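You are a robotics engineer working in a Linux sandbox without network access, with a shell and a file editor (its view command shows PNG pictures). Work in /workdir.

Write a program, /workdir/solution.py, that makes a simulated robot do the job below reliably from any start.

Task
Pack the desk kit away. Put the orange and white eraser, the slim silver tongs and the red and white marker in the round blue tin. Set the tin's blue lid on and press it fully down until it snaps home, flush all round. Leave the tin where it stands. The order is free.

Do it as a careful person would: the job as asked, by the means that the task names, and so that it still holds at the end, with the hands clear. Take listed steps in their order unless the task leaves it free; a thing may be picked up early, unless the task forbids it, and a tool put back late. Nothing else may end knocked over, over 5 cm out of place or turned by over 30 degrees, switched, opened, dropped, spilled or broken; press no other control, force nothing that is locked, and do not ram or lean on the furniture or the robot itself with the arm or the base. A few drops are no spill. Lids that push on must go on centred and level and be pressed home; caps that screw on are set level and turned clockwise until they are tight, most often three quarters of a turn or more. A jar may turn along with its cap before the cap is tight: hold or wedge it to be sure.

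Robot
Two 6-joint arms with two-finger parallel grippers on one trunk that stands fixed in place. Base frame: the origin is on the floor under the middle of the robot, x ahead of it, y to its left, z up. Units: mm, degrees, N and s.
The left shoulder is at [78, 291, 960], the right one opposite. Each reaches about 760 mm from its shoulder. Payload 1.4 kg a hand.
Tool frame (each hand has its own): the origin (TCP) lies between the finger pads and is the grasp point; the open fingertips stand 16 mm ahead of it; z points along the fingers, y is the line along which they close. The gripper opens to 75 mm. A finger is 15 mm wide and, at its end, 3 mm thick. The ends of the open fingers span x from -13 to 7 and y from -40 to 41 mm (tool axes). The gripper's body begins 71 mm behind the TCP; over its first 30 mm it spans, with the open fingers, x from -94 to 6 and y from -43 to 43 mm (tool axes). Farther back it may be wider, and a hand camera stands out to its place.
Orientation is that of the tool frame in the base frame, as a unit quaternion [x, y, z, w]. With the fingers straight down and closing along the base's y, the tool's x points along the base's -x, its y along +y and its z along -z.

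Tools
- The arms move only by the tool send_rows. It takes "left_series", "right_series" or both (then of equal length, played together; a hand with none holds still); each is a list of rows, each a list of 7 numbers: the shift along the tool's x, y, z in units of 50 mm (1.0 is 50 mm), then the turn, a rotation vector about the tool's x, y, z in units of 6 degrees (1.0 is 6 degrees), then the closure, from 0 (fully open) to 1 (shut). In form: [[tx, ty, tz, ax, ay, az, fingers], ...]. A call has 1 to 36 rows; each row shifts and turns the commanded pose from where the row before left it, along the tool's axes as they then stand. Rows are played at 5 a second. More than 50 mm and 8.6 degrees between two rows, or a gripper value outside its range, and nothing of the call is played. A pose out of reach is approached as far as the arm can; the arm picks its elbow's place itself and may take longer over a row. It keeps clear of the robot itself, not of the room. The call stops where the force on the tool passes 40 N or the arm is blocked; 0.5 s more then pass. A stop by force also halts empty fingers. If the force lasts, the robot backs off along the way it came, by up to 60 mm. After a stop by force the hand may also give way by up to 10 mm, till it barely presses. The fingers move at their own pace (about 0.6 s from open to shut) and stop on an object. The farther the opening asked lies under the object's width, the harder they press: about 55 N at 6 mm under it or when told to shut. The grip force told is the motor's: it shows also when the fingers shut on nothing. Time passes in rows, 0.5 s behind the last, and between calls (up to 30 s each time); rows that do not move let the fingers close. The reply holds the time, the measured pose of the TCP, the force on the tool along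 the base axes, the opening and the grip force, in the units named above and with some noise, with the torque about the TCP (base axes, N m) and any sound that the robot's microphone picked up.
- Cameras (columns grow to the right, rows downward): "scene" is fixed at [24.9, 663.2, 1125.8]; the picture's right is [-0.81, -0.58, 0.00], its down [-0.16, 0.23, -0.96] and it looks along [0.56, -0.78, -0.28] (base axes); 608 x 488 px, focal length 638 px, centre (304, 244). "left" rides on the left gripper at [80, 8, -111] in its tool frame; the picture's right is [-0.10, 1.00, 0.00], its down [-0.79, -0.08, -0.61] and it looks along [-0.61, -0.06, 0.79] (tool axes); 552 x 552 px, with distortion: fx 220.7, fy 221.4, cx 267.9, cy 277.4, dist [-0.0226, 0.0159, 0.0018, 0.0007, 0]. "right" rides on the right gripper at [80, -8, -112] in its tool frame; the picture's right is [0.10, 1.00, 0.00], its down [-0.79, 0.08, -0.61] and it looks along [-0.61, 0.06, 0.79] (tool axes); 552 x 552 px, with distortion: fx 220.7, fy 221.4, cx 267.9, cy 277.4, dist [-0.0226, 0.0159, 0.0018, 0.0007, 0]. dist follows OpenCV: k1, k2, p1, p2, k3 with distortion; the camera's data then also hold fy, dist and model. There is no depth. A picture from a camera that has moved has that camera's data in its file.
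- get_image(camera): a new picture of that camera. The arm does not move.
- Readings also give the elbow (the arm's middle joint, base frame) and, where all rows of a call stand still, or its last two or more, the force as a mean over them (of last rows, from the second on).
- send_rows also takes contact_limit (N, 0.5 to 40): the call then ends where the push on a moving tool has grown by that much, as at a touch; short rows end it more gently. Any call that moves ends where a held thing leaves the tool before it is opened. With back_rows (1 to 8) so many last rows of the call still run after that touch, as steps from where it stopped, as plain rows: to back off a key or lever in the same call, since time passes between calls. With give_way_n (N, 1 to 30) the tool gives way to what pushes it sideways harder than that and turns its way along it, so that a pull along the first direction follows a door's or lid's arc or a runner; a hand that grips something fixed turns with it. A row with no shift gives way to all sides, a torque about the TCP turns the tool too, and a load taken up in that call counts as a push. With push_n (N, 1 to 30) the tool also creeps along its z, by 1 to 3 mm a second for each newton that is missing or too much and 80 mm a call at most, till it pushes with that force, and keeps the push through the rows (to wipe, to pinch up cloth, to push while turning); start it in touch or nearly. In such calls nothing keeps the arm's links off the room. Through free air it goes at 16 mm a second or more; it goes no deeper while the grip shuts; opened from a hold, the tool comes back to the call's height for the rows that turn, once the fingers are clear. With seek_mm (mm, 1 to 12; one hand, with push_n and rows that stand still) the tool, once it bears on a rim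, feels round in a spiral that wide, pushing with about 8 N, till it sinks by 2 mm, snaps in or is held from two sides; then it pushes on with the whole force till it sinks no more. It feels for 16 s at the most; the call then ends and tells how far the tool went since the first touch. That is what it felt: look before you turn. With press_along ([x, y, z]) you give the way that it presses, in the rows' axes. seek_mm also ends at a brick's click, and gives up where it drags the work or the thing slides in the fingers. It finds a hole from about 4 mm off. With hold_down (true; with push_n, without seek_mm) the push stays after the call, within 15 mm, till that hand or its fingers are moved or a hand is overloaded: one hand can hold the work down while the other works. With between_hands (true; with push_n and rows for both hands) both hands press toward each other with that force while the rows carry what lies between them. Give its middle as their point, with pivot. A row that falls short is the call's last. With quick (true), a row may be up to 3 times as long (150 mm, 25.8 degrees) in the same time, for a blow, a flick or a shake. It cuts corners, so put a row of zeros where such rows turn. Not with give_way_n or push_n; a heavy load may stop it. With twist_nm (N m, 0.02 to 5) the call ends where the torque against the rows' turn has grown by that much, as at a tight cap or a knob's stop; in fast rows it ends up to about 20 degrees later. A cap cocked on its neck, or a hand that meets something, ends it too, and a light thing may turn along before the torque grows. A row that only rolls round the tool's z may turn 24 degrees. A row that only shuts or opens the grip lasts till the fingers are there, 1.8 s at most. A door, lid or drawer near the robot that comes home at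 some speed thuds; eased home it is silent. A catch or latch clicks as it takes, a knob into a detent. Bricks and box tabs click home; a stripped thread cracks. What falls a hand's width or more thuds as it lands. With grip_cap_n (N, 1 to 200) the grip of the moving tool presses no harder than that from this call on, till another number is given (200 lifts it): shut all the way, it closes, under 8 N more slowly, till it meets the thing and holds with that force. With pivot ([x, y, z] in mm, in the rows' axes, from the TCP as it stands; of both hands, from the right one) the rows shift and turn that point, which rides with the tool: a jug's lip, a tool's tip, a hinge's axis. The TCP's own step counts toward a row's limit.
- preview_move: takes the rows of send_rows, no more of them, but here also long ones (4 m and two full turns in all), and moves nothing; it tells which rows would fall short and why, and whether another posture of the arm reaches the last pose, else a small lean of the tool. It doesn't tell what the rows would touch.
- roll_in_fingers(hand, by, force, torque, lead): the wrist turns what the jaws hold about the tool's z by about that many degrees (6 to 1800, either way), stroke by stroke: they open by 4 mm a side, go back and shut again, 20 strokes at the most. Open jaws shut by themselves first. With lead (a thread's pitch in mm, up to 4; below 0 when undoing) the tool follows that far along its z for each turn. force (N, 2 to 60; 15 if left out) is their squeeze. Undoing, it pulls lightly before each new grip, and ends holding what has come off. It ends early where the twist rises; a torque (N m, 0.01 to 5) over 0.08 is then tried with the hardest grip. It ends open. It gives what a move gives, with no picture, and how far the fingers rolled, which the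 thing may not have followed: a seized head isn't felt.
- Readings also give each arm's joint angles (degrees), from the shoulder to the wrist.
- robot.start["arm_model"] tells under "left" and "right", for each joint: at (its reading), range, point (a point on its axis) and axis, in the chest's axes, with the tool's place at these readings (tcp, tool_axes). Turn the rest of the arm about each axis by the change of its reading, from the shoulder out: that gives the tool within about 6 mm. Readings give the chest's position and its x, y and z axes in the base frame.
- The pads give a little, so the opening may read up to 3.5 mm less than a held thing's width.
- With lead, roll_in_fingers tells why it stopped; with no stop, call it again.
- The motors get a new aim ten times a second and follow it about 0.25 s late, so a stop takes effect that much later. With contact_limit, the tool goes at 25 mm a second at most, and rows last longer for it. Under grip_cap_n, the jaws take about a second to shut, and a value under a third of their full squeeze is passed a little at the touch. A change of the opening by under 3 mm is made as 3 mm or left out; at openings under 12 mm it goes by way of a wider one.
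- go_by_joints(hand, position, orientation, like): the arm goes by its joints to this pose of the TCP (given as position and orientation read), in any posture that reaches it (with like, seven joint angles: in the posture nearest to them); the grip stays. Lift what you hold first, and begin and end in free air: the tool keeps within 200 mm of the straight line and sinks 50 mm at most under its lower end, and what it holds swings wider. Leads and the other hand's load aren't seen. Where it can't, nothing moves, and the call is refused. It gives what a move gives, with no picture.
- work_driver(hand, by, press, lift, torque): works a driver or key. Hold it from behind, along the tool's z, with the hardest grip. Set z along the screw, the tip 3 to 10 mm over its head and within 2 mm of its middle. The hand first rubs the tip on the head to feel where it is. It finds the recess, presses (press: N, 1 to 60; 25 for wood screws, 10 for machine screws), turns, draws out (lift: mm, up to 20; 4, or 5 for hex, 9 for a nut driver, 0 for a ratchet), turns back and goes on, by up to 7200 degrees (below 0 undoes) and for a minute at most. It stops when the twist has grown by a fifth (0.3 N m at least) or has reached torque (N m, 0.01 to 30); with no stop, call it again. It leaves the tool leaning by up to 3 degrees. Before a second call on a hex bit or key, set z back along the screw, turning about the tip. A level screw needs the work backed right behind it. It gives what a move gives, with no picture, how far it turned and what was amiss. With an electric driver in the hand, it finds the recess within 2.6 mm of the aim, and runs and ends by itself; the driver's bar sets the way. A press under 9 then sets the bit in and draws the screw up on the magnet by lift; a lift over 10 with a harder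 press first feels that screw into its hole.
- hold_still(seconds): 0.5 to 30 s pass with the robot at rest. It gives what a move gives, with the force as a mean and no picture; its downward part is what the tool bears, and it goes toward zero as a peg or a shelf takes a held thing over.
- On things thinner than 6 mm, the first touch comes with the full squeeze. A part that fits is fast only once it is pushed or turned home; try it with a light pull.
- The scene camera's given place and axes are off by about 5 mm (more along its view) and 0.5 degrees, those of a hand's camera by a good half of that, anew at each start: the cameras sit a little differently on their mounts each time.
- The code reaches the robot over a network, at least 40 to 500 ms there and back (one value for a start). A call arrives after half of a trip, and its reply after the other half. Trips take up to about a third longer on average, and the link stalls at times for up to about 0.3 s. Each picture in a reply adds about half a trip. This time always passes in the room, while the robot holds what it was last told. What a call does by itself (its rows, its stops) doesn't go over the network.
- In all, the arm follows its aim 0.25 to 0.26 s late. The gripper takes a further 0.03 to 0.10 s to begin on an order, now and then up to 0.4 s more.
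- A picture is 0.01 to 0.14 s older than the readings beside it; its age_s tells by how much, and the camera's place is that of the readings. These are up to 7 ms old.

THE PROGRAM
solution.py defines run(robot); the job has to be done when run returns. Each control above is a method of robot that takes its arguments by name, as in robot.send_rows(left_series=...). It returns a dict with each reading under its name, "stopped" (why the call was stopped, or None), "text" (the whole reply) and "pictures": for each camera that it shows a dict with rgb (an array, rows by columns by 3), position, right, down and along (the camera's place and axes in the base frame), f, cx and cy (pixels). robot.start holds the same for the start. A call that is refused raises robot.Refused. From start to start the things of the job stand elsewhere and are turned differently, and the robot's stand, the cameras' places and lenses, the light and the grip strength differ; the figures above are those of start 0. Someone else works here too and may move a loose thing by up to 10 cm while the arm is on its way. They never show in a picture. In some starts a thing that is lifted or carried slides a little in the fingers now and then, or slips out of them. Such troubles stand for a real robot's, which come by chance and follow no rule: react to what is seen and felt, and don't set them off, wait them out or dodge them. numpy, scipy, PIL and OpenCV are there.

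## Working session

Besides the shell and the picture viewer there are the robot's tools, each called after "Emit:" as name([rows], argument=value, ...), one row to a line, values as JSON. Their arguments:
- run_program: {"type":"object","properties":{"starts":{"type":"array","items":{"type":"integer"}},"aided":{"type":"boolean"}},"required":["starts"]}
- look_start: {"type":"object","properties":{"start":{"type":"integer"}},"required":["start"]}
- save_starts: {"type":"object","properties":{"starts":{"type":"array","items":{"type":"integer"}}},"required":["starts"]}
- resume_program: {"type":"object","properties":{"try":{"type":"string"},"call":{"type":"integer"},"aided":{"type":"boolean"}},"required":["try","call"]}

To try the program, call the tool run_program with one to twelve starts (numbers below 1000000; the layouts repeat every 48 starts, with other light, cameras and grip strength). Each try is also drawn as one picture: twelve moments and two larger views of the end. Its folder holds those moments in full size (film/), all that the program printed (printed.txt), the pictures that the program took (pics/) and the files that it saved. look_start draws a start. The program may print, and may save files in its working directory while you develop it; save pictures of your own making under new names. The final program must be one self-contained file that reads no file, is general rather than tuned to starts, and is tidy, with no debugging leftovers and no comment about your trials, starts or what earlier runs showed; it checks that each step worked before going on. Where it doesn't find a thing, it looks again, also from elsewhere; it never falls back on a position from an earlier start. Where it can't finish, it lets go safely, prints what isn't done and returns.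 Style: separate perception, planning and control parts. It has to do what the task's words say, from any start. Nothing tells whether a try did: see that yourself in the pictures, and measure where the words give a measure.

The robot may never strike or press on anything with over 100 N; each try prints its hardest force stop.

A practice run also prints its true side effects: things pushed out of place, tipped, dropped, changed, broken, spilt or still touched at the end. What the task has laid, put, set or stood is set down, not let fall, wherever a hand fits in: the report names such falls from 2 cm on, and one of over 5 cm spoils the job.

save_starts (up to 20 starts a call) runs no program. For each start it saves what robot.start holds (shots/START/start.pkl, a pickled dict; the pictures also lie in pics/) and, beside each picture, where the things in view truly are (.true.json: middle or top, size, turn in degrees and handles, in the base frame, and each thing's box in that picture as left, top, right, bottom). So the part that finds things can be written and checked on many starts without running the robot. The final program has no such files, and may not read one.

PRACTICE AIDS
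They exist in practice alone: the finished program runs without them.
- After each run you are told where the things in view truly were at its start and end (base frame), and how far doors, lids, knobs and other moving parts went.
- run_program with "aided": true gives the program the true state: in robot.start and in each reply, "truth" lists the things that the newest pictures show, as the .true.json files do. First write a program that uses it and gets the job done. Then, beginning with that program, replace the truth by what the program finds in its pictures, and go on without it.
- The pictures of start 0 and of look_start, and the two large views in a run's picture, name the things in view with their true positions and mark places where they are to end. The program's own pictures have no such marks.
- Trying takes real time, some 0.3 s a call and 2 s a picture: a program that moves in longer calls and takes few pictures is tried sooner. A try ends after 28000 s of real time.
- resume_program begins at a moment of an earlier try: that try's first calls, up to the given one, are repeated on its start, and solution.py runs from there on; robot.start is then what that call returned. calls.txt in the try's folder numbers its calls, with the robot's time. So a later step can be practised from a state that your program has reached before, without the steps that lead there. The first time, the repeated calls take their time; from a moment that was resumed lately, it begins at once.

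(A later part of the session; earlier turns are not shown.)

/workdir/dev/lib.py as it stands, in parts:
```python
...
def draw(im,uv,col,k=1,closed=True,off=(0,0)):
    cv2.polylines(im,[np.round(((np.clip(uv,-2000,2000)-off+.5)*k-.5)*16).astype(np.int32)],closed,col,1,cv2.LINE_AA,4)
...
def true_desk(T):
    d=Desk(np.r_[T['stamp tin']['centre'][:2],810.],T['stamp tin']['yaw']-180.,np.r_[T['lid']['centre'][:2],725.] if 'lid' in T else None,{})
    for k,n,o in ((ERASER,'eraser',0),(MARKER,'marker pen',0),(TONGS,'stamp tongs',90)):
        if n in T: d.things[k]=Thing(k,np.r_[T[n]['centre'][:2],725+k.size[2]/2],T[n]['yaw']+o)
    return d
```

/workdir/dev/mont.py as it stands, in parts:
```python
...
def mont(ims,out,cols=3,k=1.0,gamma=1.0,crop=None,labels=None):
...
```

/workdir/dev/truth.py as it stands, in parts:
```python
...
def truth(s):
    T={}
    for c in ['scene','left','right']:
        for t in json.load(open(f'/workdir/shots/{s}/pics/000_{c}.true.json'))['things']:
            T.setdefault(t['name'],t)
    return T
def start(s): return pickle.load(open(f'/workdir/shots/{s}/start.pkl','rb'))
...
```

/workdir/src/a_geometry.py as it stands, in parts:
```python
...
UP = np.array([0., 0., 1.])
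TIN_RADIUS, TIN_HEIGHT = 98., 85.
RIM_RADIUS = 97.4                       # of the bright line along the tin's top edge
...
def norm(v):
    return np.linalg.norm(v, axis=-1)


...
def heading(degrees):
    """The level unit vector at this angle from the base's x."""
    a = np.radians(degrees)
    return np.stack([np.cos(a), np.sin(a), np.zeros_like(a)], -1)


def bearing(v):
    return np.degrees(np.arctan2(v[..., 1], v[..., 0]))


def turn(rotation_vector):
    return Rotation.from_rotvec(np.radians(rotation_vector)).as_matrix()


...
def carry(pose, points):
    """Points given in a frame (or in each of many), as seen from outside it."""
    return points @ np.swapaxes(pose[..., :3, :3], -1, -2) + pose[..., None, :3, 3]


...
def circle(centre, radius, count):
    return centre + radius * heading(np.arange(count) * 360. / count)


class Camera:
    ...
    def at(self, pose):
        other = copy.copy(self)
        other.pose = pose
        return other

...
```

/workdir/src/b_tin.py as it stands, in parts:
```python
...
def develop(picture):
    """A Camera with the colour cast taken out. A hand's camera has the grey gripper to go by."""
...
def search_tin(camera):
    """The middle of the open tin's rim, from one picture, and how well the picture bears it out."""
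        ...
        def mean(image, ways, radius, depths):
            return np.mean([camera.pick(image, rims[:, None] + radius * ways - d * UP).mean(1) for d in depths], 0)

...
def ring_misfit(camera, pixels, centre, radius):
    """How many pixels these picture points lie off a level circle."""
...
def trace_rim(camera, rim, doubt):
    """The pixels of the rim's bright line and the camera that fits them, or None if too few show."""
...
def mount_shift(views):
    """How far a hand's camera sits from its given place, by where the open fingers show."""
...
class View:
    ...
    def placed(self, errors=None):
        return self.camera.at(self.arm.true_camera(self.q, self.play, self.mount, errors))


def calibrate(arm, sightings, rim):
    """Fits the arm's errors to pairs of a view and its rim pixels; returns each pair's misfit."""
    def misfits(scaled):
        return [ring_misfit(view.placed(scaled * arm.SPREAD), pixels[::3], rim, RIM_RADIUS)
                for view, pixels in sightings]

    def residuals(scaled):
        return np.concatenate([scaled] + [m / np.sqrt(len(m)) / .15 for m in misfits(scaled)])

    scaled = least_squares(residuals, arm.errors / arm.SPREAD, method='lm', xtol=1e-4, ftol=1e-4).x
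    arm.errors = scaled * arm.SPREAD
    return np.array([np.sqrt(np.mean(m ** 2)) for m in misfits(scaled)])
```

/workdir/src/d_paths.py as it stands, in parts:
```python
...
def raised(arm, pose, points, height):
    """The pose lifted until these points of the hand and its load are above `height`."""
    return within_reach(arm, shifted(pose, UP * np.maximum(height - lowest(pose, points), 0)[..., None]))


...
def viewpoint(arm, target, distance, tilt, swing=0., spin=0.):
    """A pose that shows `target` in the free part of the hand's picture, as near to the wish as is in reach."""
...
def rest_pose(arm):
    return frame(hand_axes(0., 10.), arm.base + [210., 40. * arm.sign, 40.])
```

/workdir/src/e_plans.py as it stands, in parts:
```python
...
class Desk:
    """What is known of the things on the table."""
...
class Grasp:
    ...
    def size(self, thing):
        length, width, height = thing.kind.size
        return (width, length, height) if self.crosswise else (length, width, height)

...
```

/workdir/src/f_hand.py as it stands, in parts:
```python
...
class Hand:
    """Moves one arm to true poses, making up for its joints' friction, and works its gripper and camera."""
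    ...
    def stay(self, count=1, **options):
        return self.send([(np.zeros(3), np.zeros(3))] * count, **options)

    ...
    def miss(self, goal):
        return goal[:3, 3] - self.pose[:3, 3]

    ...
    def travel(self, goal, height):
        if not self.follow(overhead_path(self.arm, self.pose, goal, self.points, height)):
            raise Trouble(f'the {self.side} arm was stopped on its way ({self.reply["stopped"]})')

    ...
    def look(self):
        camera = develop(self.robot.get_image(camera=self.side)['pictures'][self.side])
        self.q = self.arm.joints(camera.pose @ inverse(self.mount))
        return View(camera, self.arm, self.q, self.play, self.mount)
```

```bash
cd /workdir; cat exp/common.py exp/e6.py exp/e7.py; cat dev/lib.py dev/truth.py dev/mont.py dev/plot.py build.sh; ls runs; cat shots/0/pics/000_scene.true.json | head -c 3000
```

```text
import pickle, time
np.set_printoptions(precision=1, suppress=True, linewidth=200)
LOG=[]
def dump(name='log.pkl'): pickle.dump(LOG,open(name,'wb'))
def tr(r): return {t['name']:t for t in r.get('truth',[])}
CAL=[(260,30,0,-65),(330,35,-50,-35),(230,45,0,0),(330,15,0,10),(330,35,50,35),(260,30,0,65),(220,40,25,20),(240,40,-25,-10)]
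def setup(robot,sides=('left','right')):
    H={s:Hand(robot,s) for s in ('left','right')}
    T=tr(robot.start); rim=np.r_[T['stamp tin']['centre'][:2],810.]
    for h in H.values(): h.travel(rest_pose(h.arm),870)
    for s in sides:
        h=H[s]; V=[]
        for d,t,sw,sp in CAL:
            p=raised(h.arm,viewpoint(h.arm,rim,d,t,sw,sp),h.points,870)
            h.travel(p,865); h.stay(); V.append(h.look())
        h.arm.mount_shift=mount_shift(V)
        S=[(v,r[0]) for v in V for r in [trace_rim(v.placed(),rim,9)] if r]
        print(s,len(S),calibrate(h.arm,S,rim),h.arm.mount_shift,h.arm.errors/h.arm.SPREAD)
        h.travel(rest_pose(h.arm),870)
    return H,rim,T
def brief(h,tag,names=('lid','stamp tin')):
    r=h.reply; s=h.side; T=tr(r); txt=[l for l in r['text'].split('\n') if not l.startswith(('left','right','chest','time'))]
    print(tag,'t',r['time'],'tcp',h.pose[:3,3],'F',r.get(s+'_mean force',r[s+'_wrist_force']),'open',h.opening,'grip',r[s+'_finger_force'],txt)
def peek(robot,names,cam='scene'):
    r=robot.get_image(camera=cam); T=tr(r)
    print('    truth',[(n,T[n]['centre'],T[n].get('tilt'),T[n].get('yaw'),T[n].get('foot_top_z')) for n in names if n in T]); return T
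_note0=Hand._note
def _note(self,reply):
    _note0(self,reply)
    txt=[l for l in reply.get('text','').split('\n') if l and not l.startswith(('left','right','chest','time'))]
    if (txt or reply.get('stopped')) and reply['time']>0: print('   !!',self.side,reply['time'],reply['stopped'],[t[:230] for t in txt])
Hand._note=_note
def jac(a,q):
    P=a.tool(q); return np.array([np.r_[(a.tool(q+.01*e)-P)[:3,3]/1000,P[:3,:3]@np.radians(difference(P,a.tool(q+.01*e))[1])]/np.radians(.01) for e in np.eye(6)]).T
def torques(h):
    r=h.reply; s=h.side; return -jac(h.arm,h.q).T@np.r_[r.get(s+'_mean force',r[s+'_wrist_force']),r[s+'_torque']]
def grab_lid(robot,h,T,tilt=35.):
    a=h.arm; knob=np.r_[T['lid']['centre'][:2],753.]
    R=hand_axes(a.azimuth(knob),tilt); G=frame(R,knob-R@[-2,0,7])
    h.set_opening(50); h.travel(shifted(G,40*UP),850); h.straight(shifted(G,10*UP),10); h.settle(shifted(G,10*UP)); h.straight(shifted(G,-3*UP),5)
    h.set_opening(0); h.stay(2); held=inverse(h.pose)@frame(np.eye(3),knob-28*UP)
    h.straight(within_reach(a,shifted(G,125*UP)),15); return held,knob
NAMES={'eraser':'eraser','marker':'marker pen','tongs':'stamp tongs'}
def true_desk(T):
    d=Desk(np.r_[T['stamp tin']['centre'][:2],810.],T['stamp tin']['yaw']-180.,np.r_[T['lid']['centre'][:2],725.] if 'lid' in T else None,{})
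    for k,n,o in ((ERASER,'eraser',0),(MARKER,'marker pen',0),(TONGS,'stamp tongs',90)):
        if n in T: d.things[k]=Thing(k,np.array(T[n]['centre'],float)+(2.5*UP if k is TONGS else 0),T[n]['yaw']+o)
    return d
def rel(d,t): return (inverse(d.punch)@np.r_[t['centre'],1])[:3],t['yaw'],t['tilt'],t['foot_top_z']
def run(robot):
    H,rim,T=setup(robot,('right',)); h=H['right']; L=H['left']; a=h.arm
    held,knob=grab_lid(robot,h,T)
    Y=turn(UP*(a.azimuth(rim)-a.azimuth(knob))); out=heading(a.azimuth(rim)); side=np.cross(UP,out)
    def lid(off,dz,lean): return frame(turn(-side*lean)@Y,rim+off*out+dz*UP)@inverse(held)
    h.straight(lid(-7,35,0),20); P=lid(-7,12,4); h.straight(P,10); h.settle(P); brief(h,'over'); peek(robot,['lid','stamp tin'])
    for args in ((-7,4,4),(-7,-4,4),(-3,-5,4),(1,-5,4),(4,-5,4),(4,-8,2),(3,-12,0),(2,-18,0)):
        P=lid(*args); h.straight(P,4); h.stay(2); brief(h,str(args)); print('  miss',h.miss(P)); peek(robot,['lid','stamp tin'])
    h.look()
    K=np.array([140,140,140,40,40,15.])
    for f in (5,10,15,20,25,30):
        aim=h.q+h.droop+np.degrees(jac(a,h.q).T@[0,0,-f,0,0,0]/K)
        h._play(aim[None],10); h.stay(3); brief(h,f'push {f}'); print('   lag',(h.aim-h.q).round(2).tolist(),'tau',torques(h).round(2).tolist()); peek(robot,['lid','stamp tin'])
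    h.look(); h.straight(h.pose); h.set_opening(50); h.straight(shifted(h.pose,70*UP)); peek(robot,['lid','stamp tin']); h.look()
def run(robot):
    H,rim,T=setup(robot,('left',)); h=H['left']; a=h.arm; T.update(tr(robot.get_image(camera='scene'))); d=true_desk(T)
    for k in (MARKER,ERASER,TONGS):
        n=NAMES[k.name]; t=d.things[k]; g,c=plan_packing(a,d,t); G=g.pose(t)[0]; print('==',k.name,c,g)
        h.set_opening(g.opening(t)[0]); h.travel(shifted(G,45*UP),d.safe_height); h.look(); h.straight(shifted(G,10*UP),10); h.settle(shifted(G,10*UP))
        h.straight(shifted(G,-6*UP),5); print('miss',h.miss(G)); h.look(); h.set_opening(0); h.stay(1); brief(h,'grip'); print('miss',h.miss(G))
        hold=g.holding(t)[0]; h.load=carry(hold,k.points); h.straight(within_reach(a,shifted(G,50*UP))); brief(h,'lift'); print('expect',(h.pose@hold)[:3,3],(h.pose@hold)[:3,0].round(2).tolist()); peek(robot,[n],'left')
        P,c2,fall=plan_release(a,d,k,hold,g.size(t)[1]); O=inverse(d.punch)@P@hold; print('plan',O[:3,3],O[:3,0].round(2).tolist(),'fall',fall)
        h.travel(shifted(P,30*UP),d.safe_height); h.look(); h.straight(shifted(P,8*UP),8); h.settle(shifted(P,8*UP)); h.straight(shifted(P,-4*UP),4); print('miss',h.miss(P)); brief(h,'set')
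        T=tr(robot.get_image(camera='left')); print('  before',n in T and rel(d,T[n]))
        h.set_opening(h.opening+9); h.load=np.zeros((0,3)); h.stay(3); h.straight(within_reach(a,shifted(h.pose,70*UP)),12)
        h.travel(raised(a,viewpoint(a,rim-30*UP,200,15,0,0),h.points,860),850)
        T=tr(robot.get_image(camera='left')); print('  after',[(m,rel(d,T[m])) for m in NAMES.values() if m in T and T[m]['centre'][2]>0 and norm(np.array(T[m]['centre'][:2])-rim[:2])<98])
        if n in T: d.things[k]=true_desk(T).things[k]
import glob,sys,pickle,json,time
sys.path.insert(0,'/workdir/dev')
for _f in sorted(glob.glob('/workdir/src/*.py')): exec(compile(open(_f).read(),_f,'exec'))
from truth import truth,start
from mont import mont
np.set_printoptions(precision=1,suppress=True,linewidth=200)
def draw(im,uv,col,k=1,closed=True,off=(0,0)):
    cv2.polylines(im,[np.round(((np.clip(uv,-2000,2000)-off+.5)*k-.5)*16).astype(np.int32)],closed,col,1,cv2.LINE_AA,4)
def rpose(d,side): return frame(Rotation.from_quat(d[side+'_orientation']).as_matrix(),d[side+'_position'])
def true_desk(T):
    d=Desk(np.r_[T['stamp tin']['centre'][:2],810.],T['stamp tin']['yaw']-180.,np.r_[T['lid']['centre'][:2],725.] if 'lid' in T else None,{})
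    for k,n,o in ((ERASER,'eraser',0),(MARKER,'marker pen',0),(TONGS,'stamp tongs',90)):
        if n in T: d.things[k]=Thing(k,np.r_[T[n]['centre'][:2],725+k.size[2]/2],T[n]['yaw']+o)
    return d
import json,pickle,numpy as np
def truth(s):
    T={}
    for c in ['scene','left','right']:
        for t in json.load(open(f'/workdir/shots/{s}/pics/000_{c}.true.json'))['things']:
            T.setdefault(t['name'],t)
    return T
def start(s): return pickle.load(open(f'/workdir/shots/{s}/start.pkl','rb'))
if __name__=='__main__':
  for s in range(48):
    T=truth(s); d=start(s)
    print(s,'L',d['left_position'],'R',d['right_position'],'scene',d['pictures']['scene']['position'],d['pictures']['scene']['along'],d['pictures']['scene']['f'], d['pictures']['scene']['rgb'].shape, 'chest',d['chest position'])
    for n,t in T.items():
        print('     ',n,t['centre'],t.get('size'),t.get('yaw'),t.get('foot_top_z'),t.get('handles',''), t.get('pivot',''))
import sys,cv2,numpy as np
def mont(ims,out,cols=3,k=1.0,gamma=1.0,crop=None,labels=None):
    L=[]
    for i,a in enumerate(ims):
        if isinstance(a,str): 
            lab=a.split('/')[-1]; a=cv2.imread(a)
        else: lab=str(i); a=np.ascontiguousarray(a[...,::-1])
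        if labels: lab=labels[i]
        if crop: a=a[crop[1]:crop[3],crop[0]:crop[2]]
        a=(255*(a/255.)**gamma).astype('uint8')
        a=cv2.resize(a,None,fx=k,fy=k,interpolation=cv2.INTER_CUBIC if k>1 else cv2.INTER_AREA)
        cv2.putText(a,lab,(4,14),0,0.45,(0,255,0),1); L.append(a)
    h=max(a.shape[0] for a in L); w=max(a.shape[1] for a in L)
    im=np.zeros((h*((len(L)+cols-1)//cols),w*cols,3),'uint8')
    for i,a in enumerate(L): im[h*(i//cols):h*(i//cols)+a.shape[0],w*(i%cols):w*(i%cols)+a.shape[1]]=a
    cv2.imwrite(out,im)
import cv2,numpy as np
def plots(panels,out,cols=3,W=520,H=260):
    im=np.full((H*((len(panels)+cols-1)//cols),W*cols,3),255,'uint8'); C=[(200,0,0),(0,0,220),(0,150,0),(0,150,200),(150,0,150)]
    for k,(title,curves) in enumerate(panels):
        X=np.concatenate([np.asarray(c[0],float) for c in curves]); Y=np.concatenate([np.asarray(c[1],float) for c in curves]); ox,oy=W*(k%cols),H*(k//cols)
        for j,(x,y) in enumerate(curves):
            u=np.c_[ox+30+(np.asarray(x)-X.min())/(np.ptp(X)+1e-9)*(W-40),oy+H-15-(np.asarray(y)-Y.min())/(np.ptp(Y)+1e-9)*(H-35)].astype(np.int32)
            cv2.polylines(im,[u],False,C[j%5],1,cv2.LINE_AA)
            for p in u: cv2.circle(im,tuple(map(int,p)),2,C[j%5],-1)
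        cv2.putText(im,f'{title} x[{X.min():.1f},{X.max():.1f}] y[{Y.min():.2f},{Y.max():.2f}]',(ox+5,oy+13),0,.45,(0,0,0),1)
    cv2.imwrite(out,im)
#!/bin/bash
# build.sh [exp files...] -> solution.py
cd /workdir; cat src/*.py "$@" > solution.py; python3 -m py_compile solution.py && wc -l solution.py
002_start1
005_start1
006_start2
006_start20
006_start7
007_start13
008_start13
008_start3
009_start13
009_start3
010_start3
011_start3
012_start1
013_start1
014_start1
015_start0
015_start13
{"time_s": 0.0, "things": [{"name": "eraser", "centre": [448.0, -50.0, 731.0], "size": [62.0, 22.0, 12.0], "yaw": 104.0, "tilt": 0, "foot_top_z": [725.0, 737.0], "box": [338, 336, 366, 363]}, {"name": "stamp tin", "centre": [605.0, -50.0, 767.0], "size": [196.0, 196.0, 85.0], "yaw": 180.0, "tilt": 0, "foot_top_z": [725.0, 810.0], "box": [198, 255, 329, 354]}, {"name": "stamp tongs", "centre": [445.0, 165.0, 726.0], "size": [11.0, 120.0, 3.0], "yaw": 86.0, "tilt": 0, "foot_top_z": [725.0, 728.0], "box": [216, 403, 298, 443]}, {"name": "marker pen", "centre": [590.0, 200.0, 734.0], "size": [135.0, 20.0, 18.0], "yaw": -67.0, "tilt": 0, "foot_top_z": [725.0, 743.0], "box": [109, 360, 174, 427]}, {"name": "lid", "centre": [555.0, -290.0, 742.0], "size": [202.0, 202.0, 34.0], "yaw": 180.0, "tilt": 0, "foot_top_z": [725.0, 759.0], "handles": [[555.0, -290.0, 754.0]], "box": [327, 263, 428, 310]}, {"name": "stamp tongs leg", "centre": [455.0, 164.0, 731.0], "moves": "turns", "axis": [0.08, 1.0, 0.0], "pivot": [393.0, 169.0, 726.0], "now": -0.0, "shut_open": [0.0, 4.0], "box": [216, 395, 292, 439]}, {"name": "hole punch lever", "centre": [625.0, -40.0, 787.0], "handles": [[625.0, -14.0, 801.0]], "moves": "turns", "axis": [-1.0, 0.0, 0.0], "pivot": [625.0, -79.0, 763.0], "now": -0.0, "shut_open":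 [0.0, 16.0], "box": [208, 278, 288, 298]}]}
```

View /workdir/start0/pics/000_scene.png

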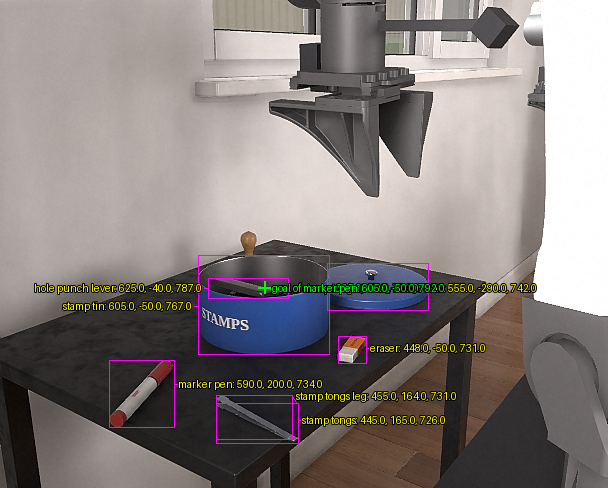

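```bash
cd /workdir; ls runs/015_start0/pics | head -60; python3 - <<'E'
import sys; sys.path.insert(0,'dev')
from mont import mont
import glob
f=sorted(glob.glob('runs/015_start0/pics/*left.png'))
mont(f[1:13],'/tmp/m1.png',cols=4,k=.7)
E
```

```text
000_left.json
000_left.png
000_right.json
000_right.png
000_scene.json
000_scene.png
006_left.json
006_left.png
009_left.json
009_left.png
013_left.json
013_left.png
016_left.json
016_left.png
020_left.json
020_left.png
023_left.json
023_left.png
027_left.json
027_left.png
030_left.json
030_left.png
033_scene.json
033_scene.png
037_left.json
037_left.png
041_left.json
041_left.png
046_left.json
046_left.png
049_left.json
049_left.png
053_left.json
053_left.png
060_left.json
060_left.png
064_left.json
064_left.png
072_left.json
072_left.png
077_left.json
077_left.png
080_left.json
080_left.png
087_left.json
087_left.png
093_left.json
093_left.png
097_left.json
097_left.png
100_left.json
100_left.png
105_left.json
105_left.png
108_left.json
108_left.png
112_left.json
112_left.png
118_left.json
118_left.png
```

View /tmp/m1.png

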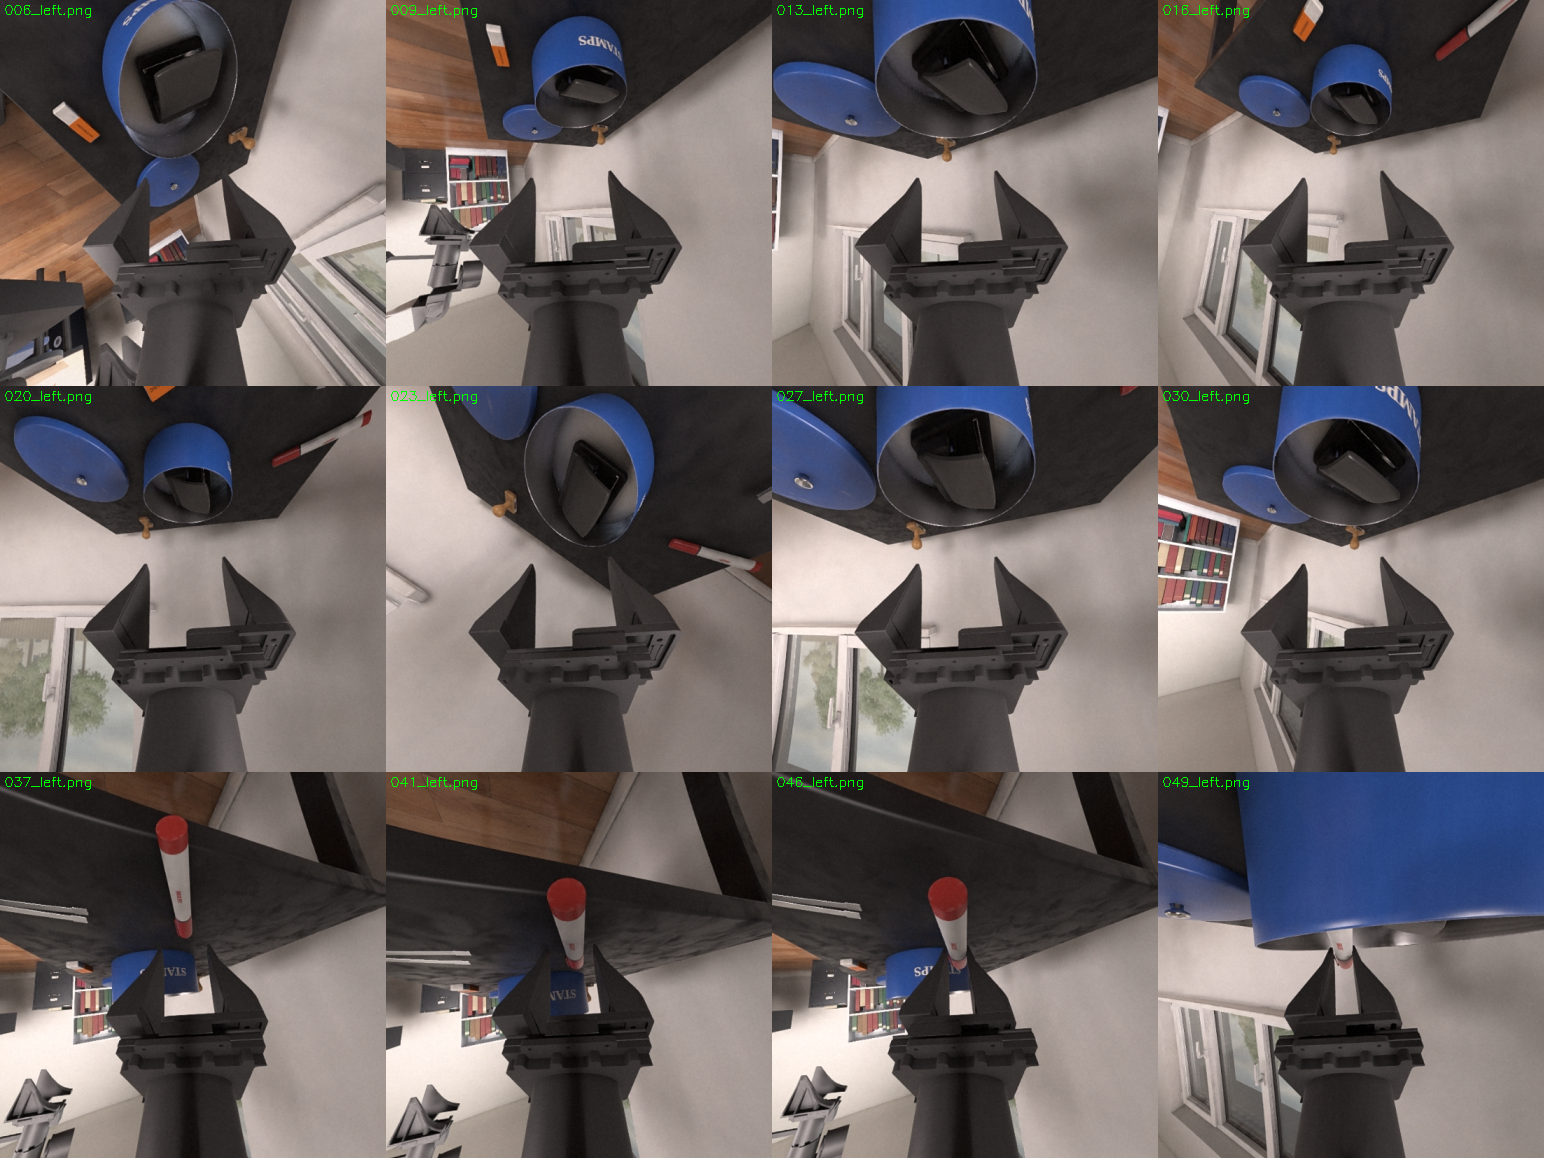

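```bash
cd /workdir; cat > dev/t40.py <<'E'
from lib import *
im=np.full((900,900,3),255,'uint8')
for s in range(48):
    T=truth(s); d=true_desk(T); b=bearing(d.rim); R=turn(UP*b)
    def px(p): q=(p-d.rim)@R; return np.c_[450-q[:,1],350-q[:,0]]
    draw(im,px(circle(d.rim,98,40)),(255,0,0))
    if d.lid is not None: draw(im,px(circle(d.lid,101,40)),(255,200,150))
    for k,t in d.things.items():
        draw(im,px(carry(t.pose,np.array([[-1,0,0],[1,0,0]])*k.size[0]/2)),{'eraser':(0,140,255),'marker':(0,0,200),'tongs':(90,90,90)}[k.name])
    for y in (300,-300): cv2.circle(im,tuple(px(np.array([[60.,y,0]]))[0].astype(int)),3,(0,150,0),-1)
    if len(d.things)<3 or d.lid is None: print(s,list(T))
cv2.imwrite('/tmp/m1.png',im)
E
cd dev; python3 t40.py
```

```text
(no output)
```

View /tmp/m1.png

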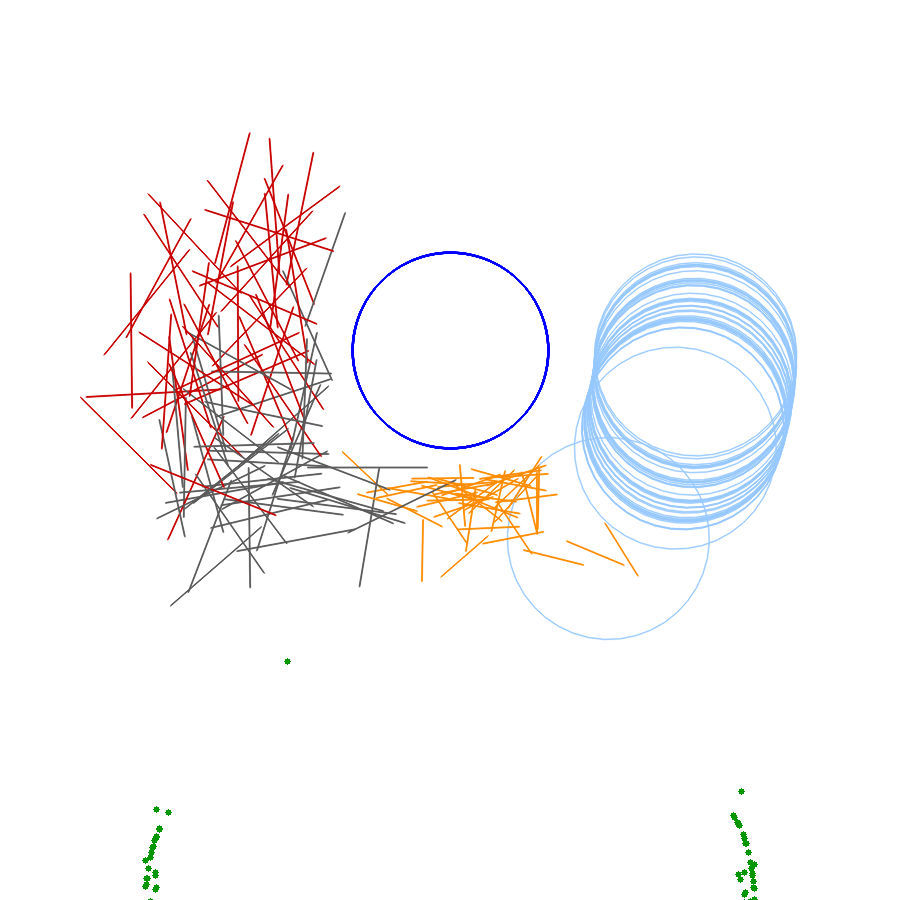

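```bash
cd /workdir; python3 - <<'E'
import re
p='src/b_tin.py'; s=open(p).read()
a=s.index('def calibrate(')
s=s[:a]+'''def calibrate(arm, sightings, rim, doubt):
    """Fits the arm's errors, and the rim's place within `doubt`, to pairs of a view and its rim pixels.

    Returns that place and each pair's misfit.
    """
    def misfits(scaled):
        return [ring_misfit(view.placed(scaled[3:] * arm.SPREAD), pixels[::3], rim + doubt * scaled[:3], RIM_RADIUS)
                for view, pixels in sightings]

    def residuals(scaled):
        return np.concatenate([scaled] + [m / np.sqrt(len(m)) / .15 for m in misfits(scaled)])

    scaled = least_squares(residuals, np.r_[0, 0, 0, arm.errors / arm.SPREAD], method='lm', xtol=1e-4, ftol=1e-4).x
    arm.errors = scaled[3:] * arm.SPREAD
    return rim + doubt * scaled[:3], np.array([np.sqrt(np.mean(m ** 2)) for m in misfits(scaled)])
'''
open(p,'w').write(s)
E
cat > src/g_job.py <<'E'


# ======================================================================================
# The job
# ======================================================================================

# Views of the tin that between them turn every joint: distance, tilt, swing and spin.
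TIN_VIEWS = [(330, 15, 0, 10), (330, 35, -50, -35), (260, 30, 0, -65), (240, 40, -25, -10),
             (230, 45, 0, 0), (220, 40, 25, 20), (330, 35, 50, 35), (260, 30, 0, 65)]
# Views of the table: the direction from the tin (0 is away from the robot), how far out, and spin.
TABLE_VIEWS = {'left': [(80, 250, 0), (125, 260, 20), (180, 190, -20)], 'right': [(180, 190, 20), (-110, 245, 0)]}


class Job:
    """The steps of the job, each with its own check."""

    def __init__(self, robot):
        self.robot = robot
        self.hands = [Hand(robot, side) for side in ('left', 'right')]
        self.desk = None
        self.scene_pose = None

    def look_at(self, hand, target, distance, tilt, swing=0., spin=0.):
        self.make_way_for(hand)
        pose = viewpoint(hand.arm, target, distance, tilt, swing, spin)
        hand.travel(raised(hand.arm, pose, hand.points, self.desk.safe_height + 15), self.desk.safe_height + 10)
        hand.stay()
        return hand.look()

    def make_way_for(self, hand):
        for other in self.hands:
            if other is not hand and norm(other.miss(rest_pose(other.arm))) > 50:
                other.travel(rest_pose(other.arm), self.desk.safe_height + 15)

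    def scene(self):
        camera = develop(self.robot.get_image(camera='scene')['pictures']['scene'])
        return camera if self.scene_pose is None else camera.at(self.scene_pose)

    def find_tin(self):
        rim, score = search_tin(develop(self.robot.start['pictures']['scene']))
        self.desk = Desk(rim, things={})

    def calibrate(self, hand, doubt):
        """Learns the arm's errors from views of the tin's rim; returns these views."""
        views, sightings = [], {}

        def sight(index, degrees):
            traced = trace_rim(views[index].placed(), self.desk.rim, degrees)
            if traced:
                sightings[index] = views[index], traced[0]
            return traced

        def fit():
            self.desk.rim, misfits = calibrate(hand.arm, list(sightings.values()), self.desk.rim, doubt)
            return misfits

        for wish in TIN_VIEWS:
            views.append(self.look_at(hand, self.desk.rim, *wish))
            if sight(len(views) - 1, 9. if sightings else 15.):
                fit()
        hand.arm.mount_shift = mount_shift(views)
        fit()
        for index in range(len(views)):
            sight(index, 4.)
        misfits = fit()
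        print(hand.side, sorted(sightings), misfits.round(2).tolist(), self.desk.rim, hand.arm.mount_shift)
        return views

    def survey(self, hand):
        rim = self.desk.rim
        return [self.look_at(hand, rim + out * heading(bearing(rim) + way) - TIN_HEIGHT * UP, 330, 5, 0, spin)
                for way, out, spin in TABLE_VIEWS[hand.side]]
E
cat > exp/log.py <<'E'

import pickle, time
np.set_printoptions(precision=1, suppress=True, linewidth=200)
LOG=[]; TAG=['']; TRUTH={}; JOB=[]
def tr(r): return {t['name']:t for t in r.get('truth',[])}
class Spy:
    def __init__(self,robot): self.r=robot; self.start=robot.start; self.Refused=robot.Refused; self.last=None; TRUTH.update(tr(robot.start))
    def send_rows(self,**k):
        r=self.r.send_rows(**k); self.time=r['time']
        txt=[l for l in r.get('text','').split('\n') if l and not l.startswith(('left','right','chest','time'))]
        if txt or r.get('stopped'): print('   !!',r['time'],r['stopped'],[t[:200] for t in txt])
        return r
    def get_image(self,camera):
        r=self.r.get_image(camera=camera); self.last=r; TRUTH.update(tr(r)); return r
_look0=Hand.look
def _look(self):
    v=_look0(self); r=self.robot.last
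    LOG.append(dict(tag=TAG[0],side=self.side,pic=r['pictures'][self.side],q=v.q,play=v.play,mount=v.mount,opening=self.opening,truth=tr(r),known=dict(TRUTH),time=getattr(self.robot,'time',0)))
    return v
Hand.look=_look
_scene0=Job.scene
def _scene(self):
    c=_scene0(self); r=self.robot.last
    LOG.append(dict(tag=TAG[0],side='scene',pic=r['pictures']['scene'],truth=tr(r),known=dict(TRUTH),time=getattr(self.robot,'time',0)))
    return c
Job.scene=_scene
def dump(job,robot):
    st={k:v for k,v in robot.start.items() if k!='pictures'}
    pickle.dump(dict(log=LOG,start=st,rim=job.desk.rim,scene_pose=job.scene_pose,arms={h.side:(h.arm.errors,h.arm.mount_shift) for h in job.hands}),open('log.pkl','wb'))
E
cat > exp/e8.py <<'E'
def run(robot):
    robot=Spy(robot); j=Job(robot); j.find_tin(); print(j.desk.rim, TRUTH['stamp tin']['centre'])
    try:
        for h,doubt in zip(j.hands,(40.,0.)):
            TAG[0]='cal'; j.calibrate(h,doubt); TAG[0]='survey'; j.survey(h)
        j.make_way_for(None); j.scene()
    finally: dump(j,robot)
E
./build.sh exp/log.py exp/e8.py
```

```text
1030 solution.py
```

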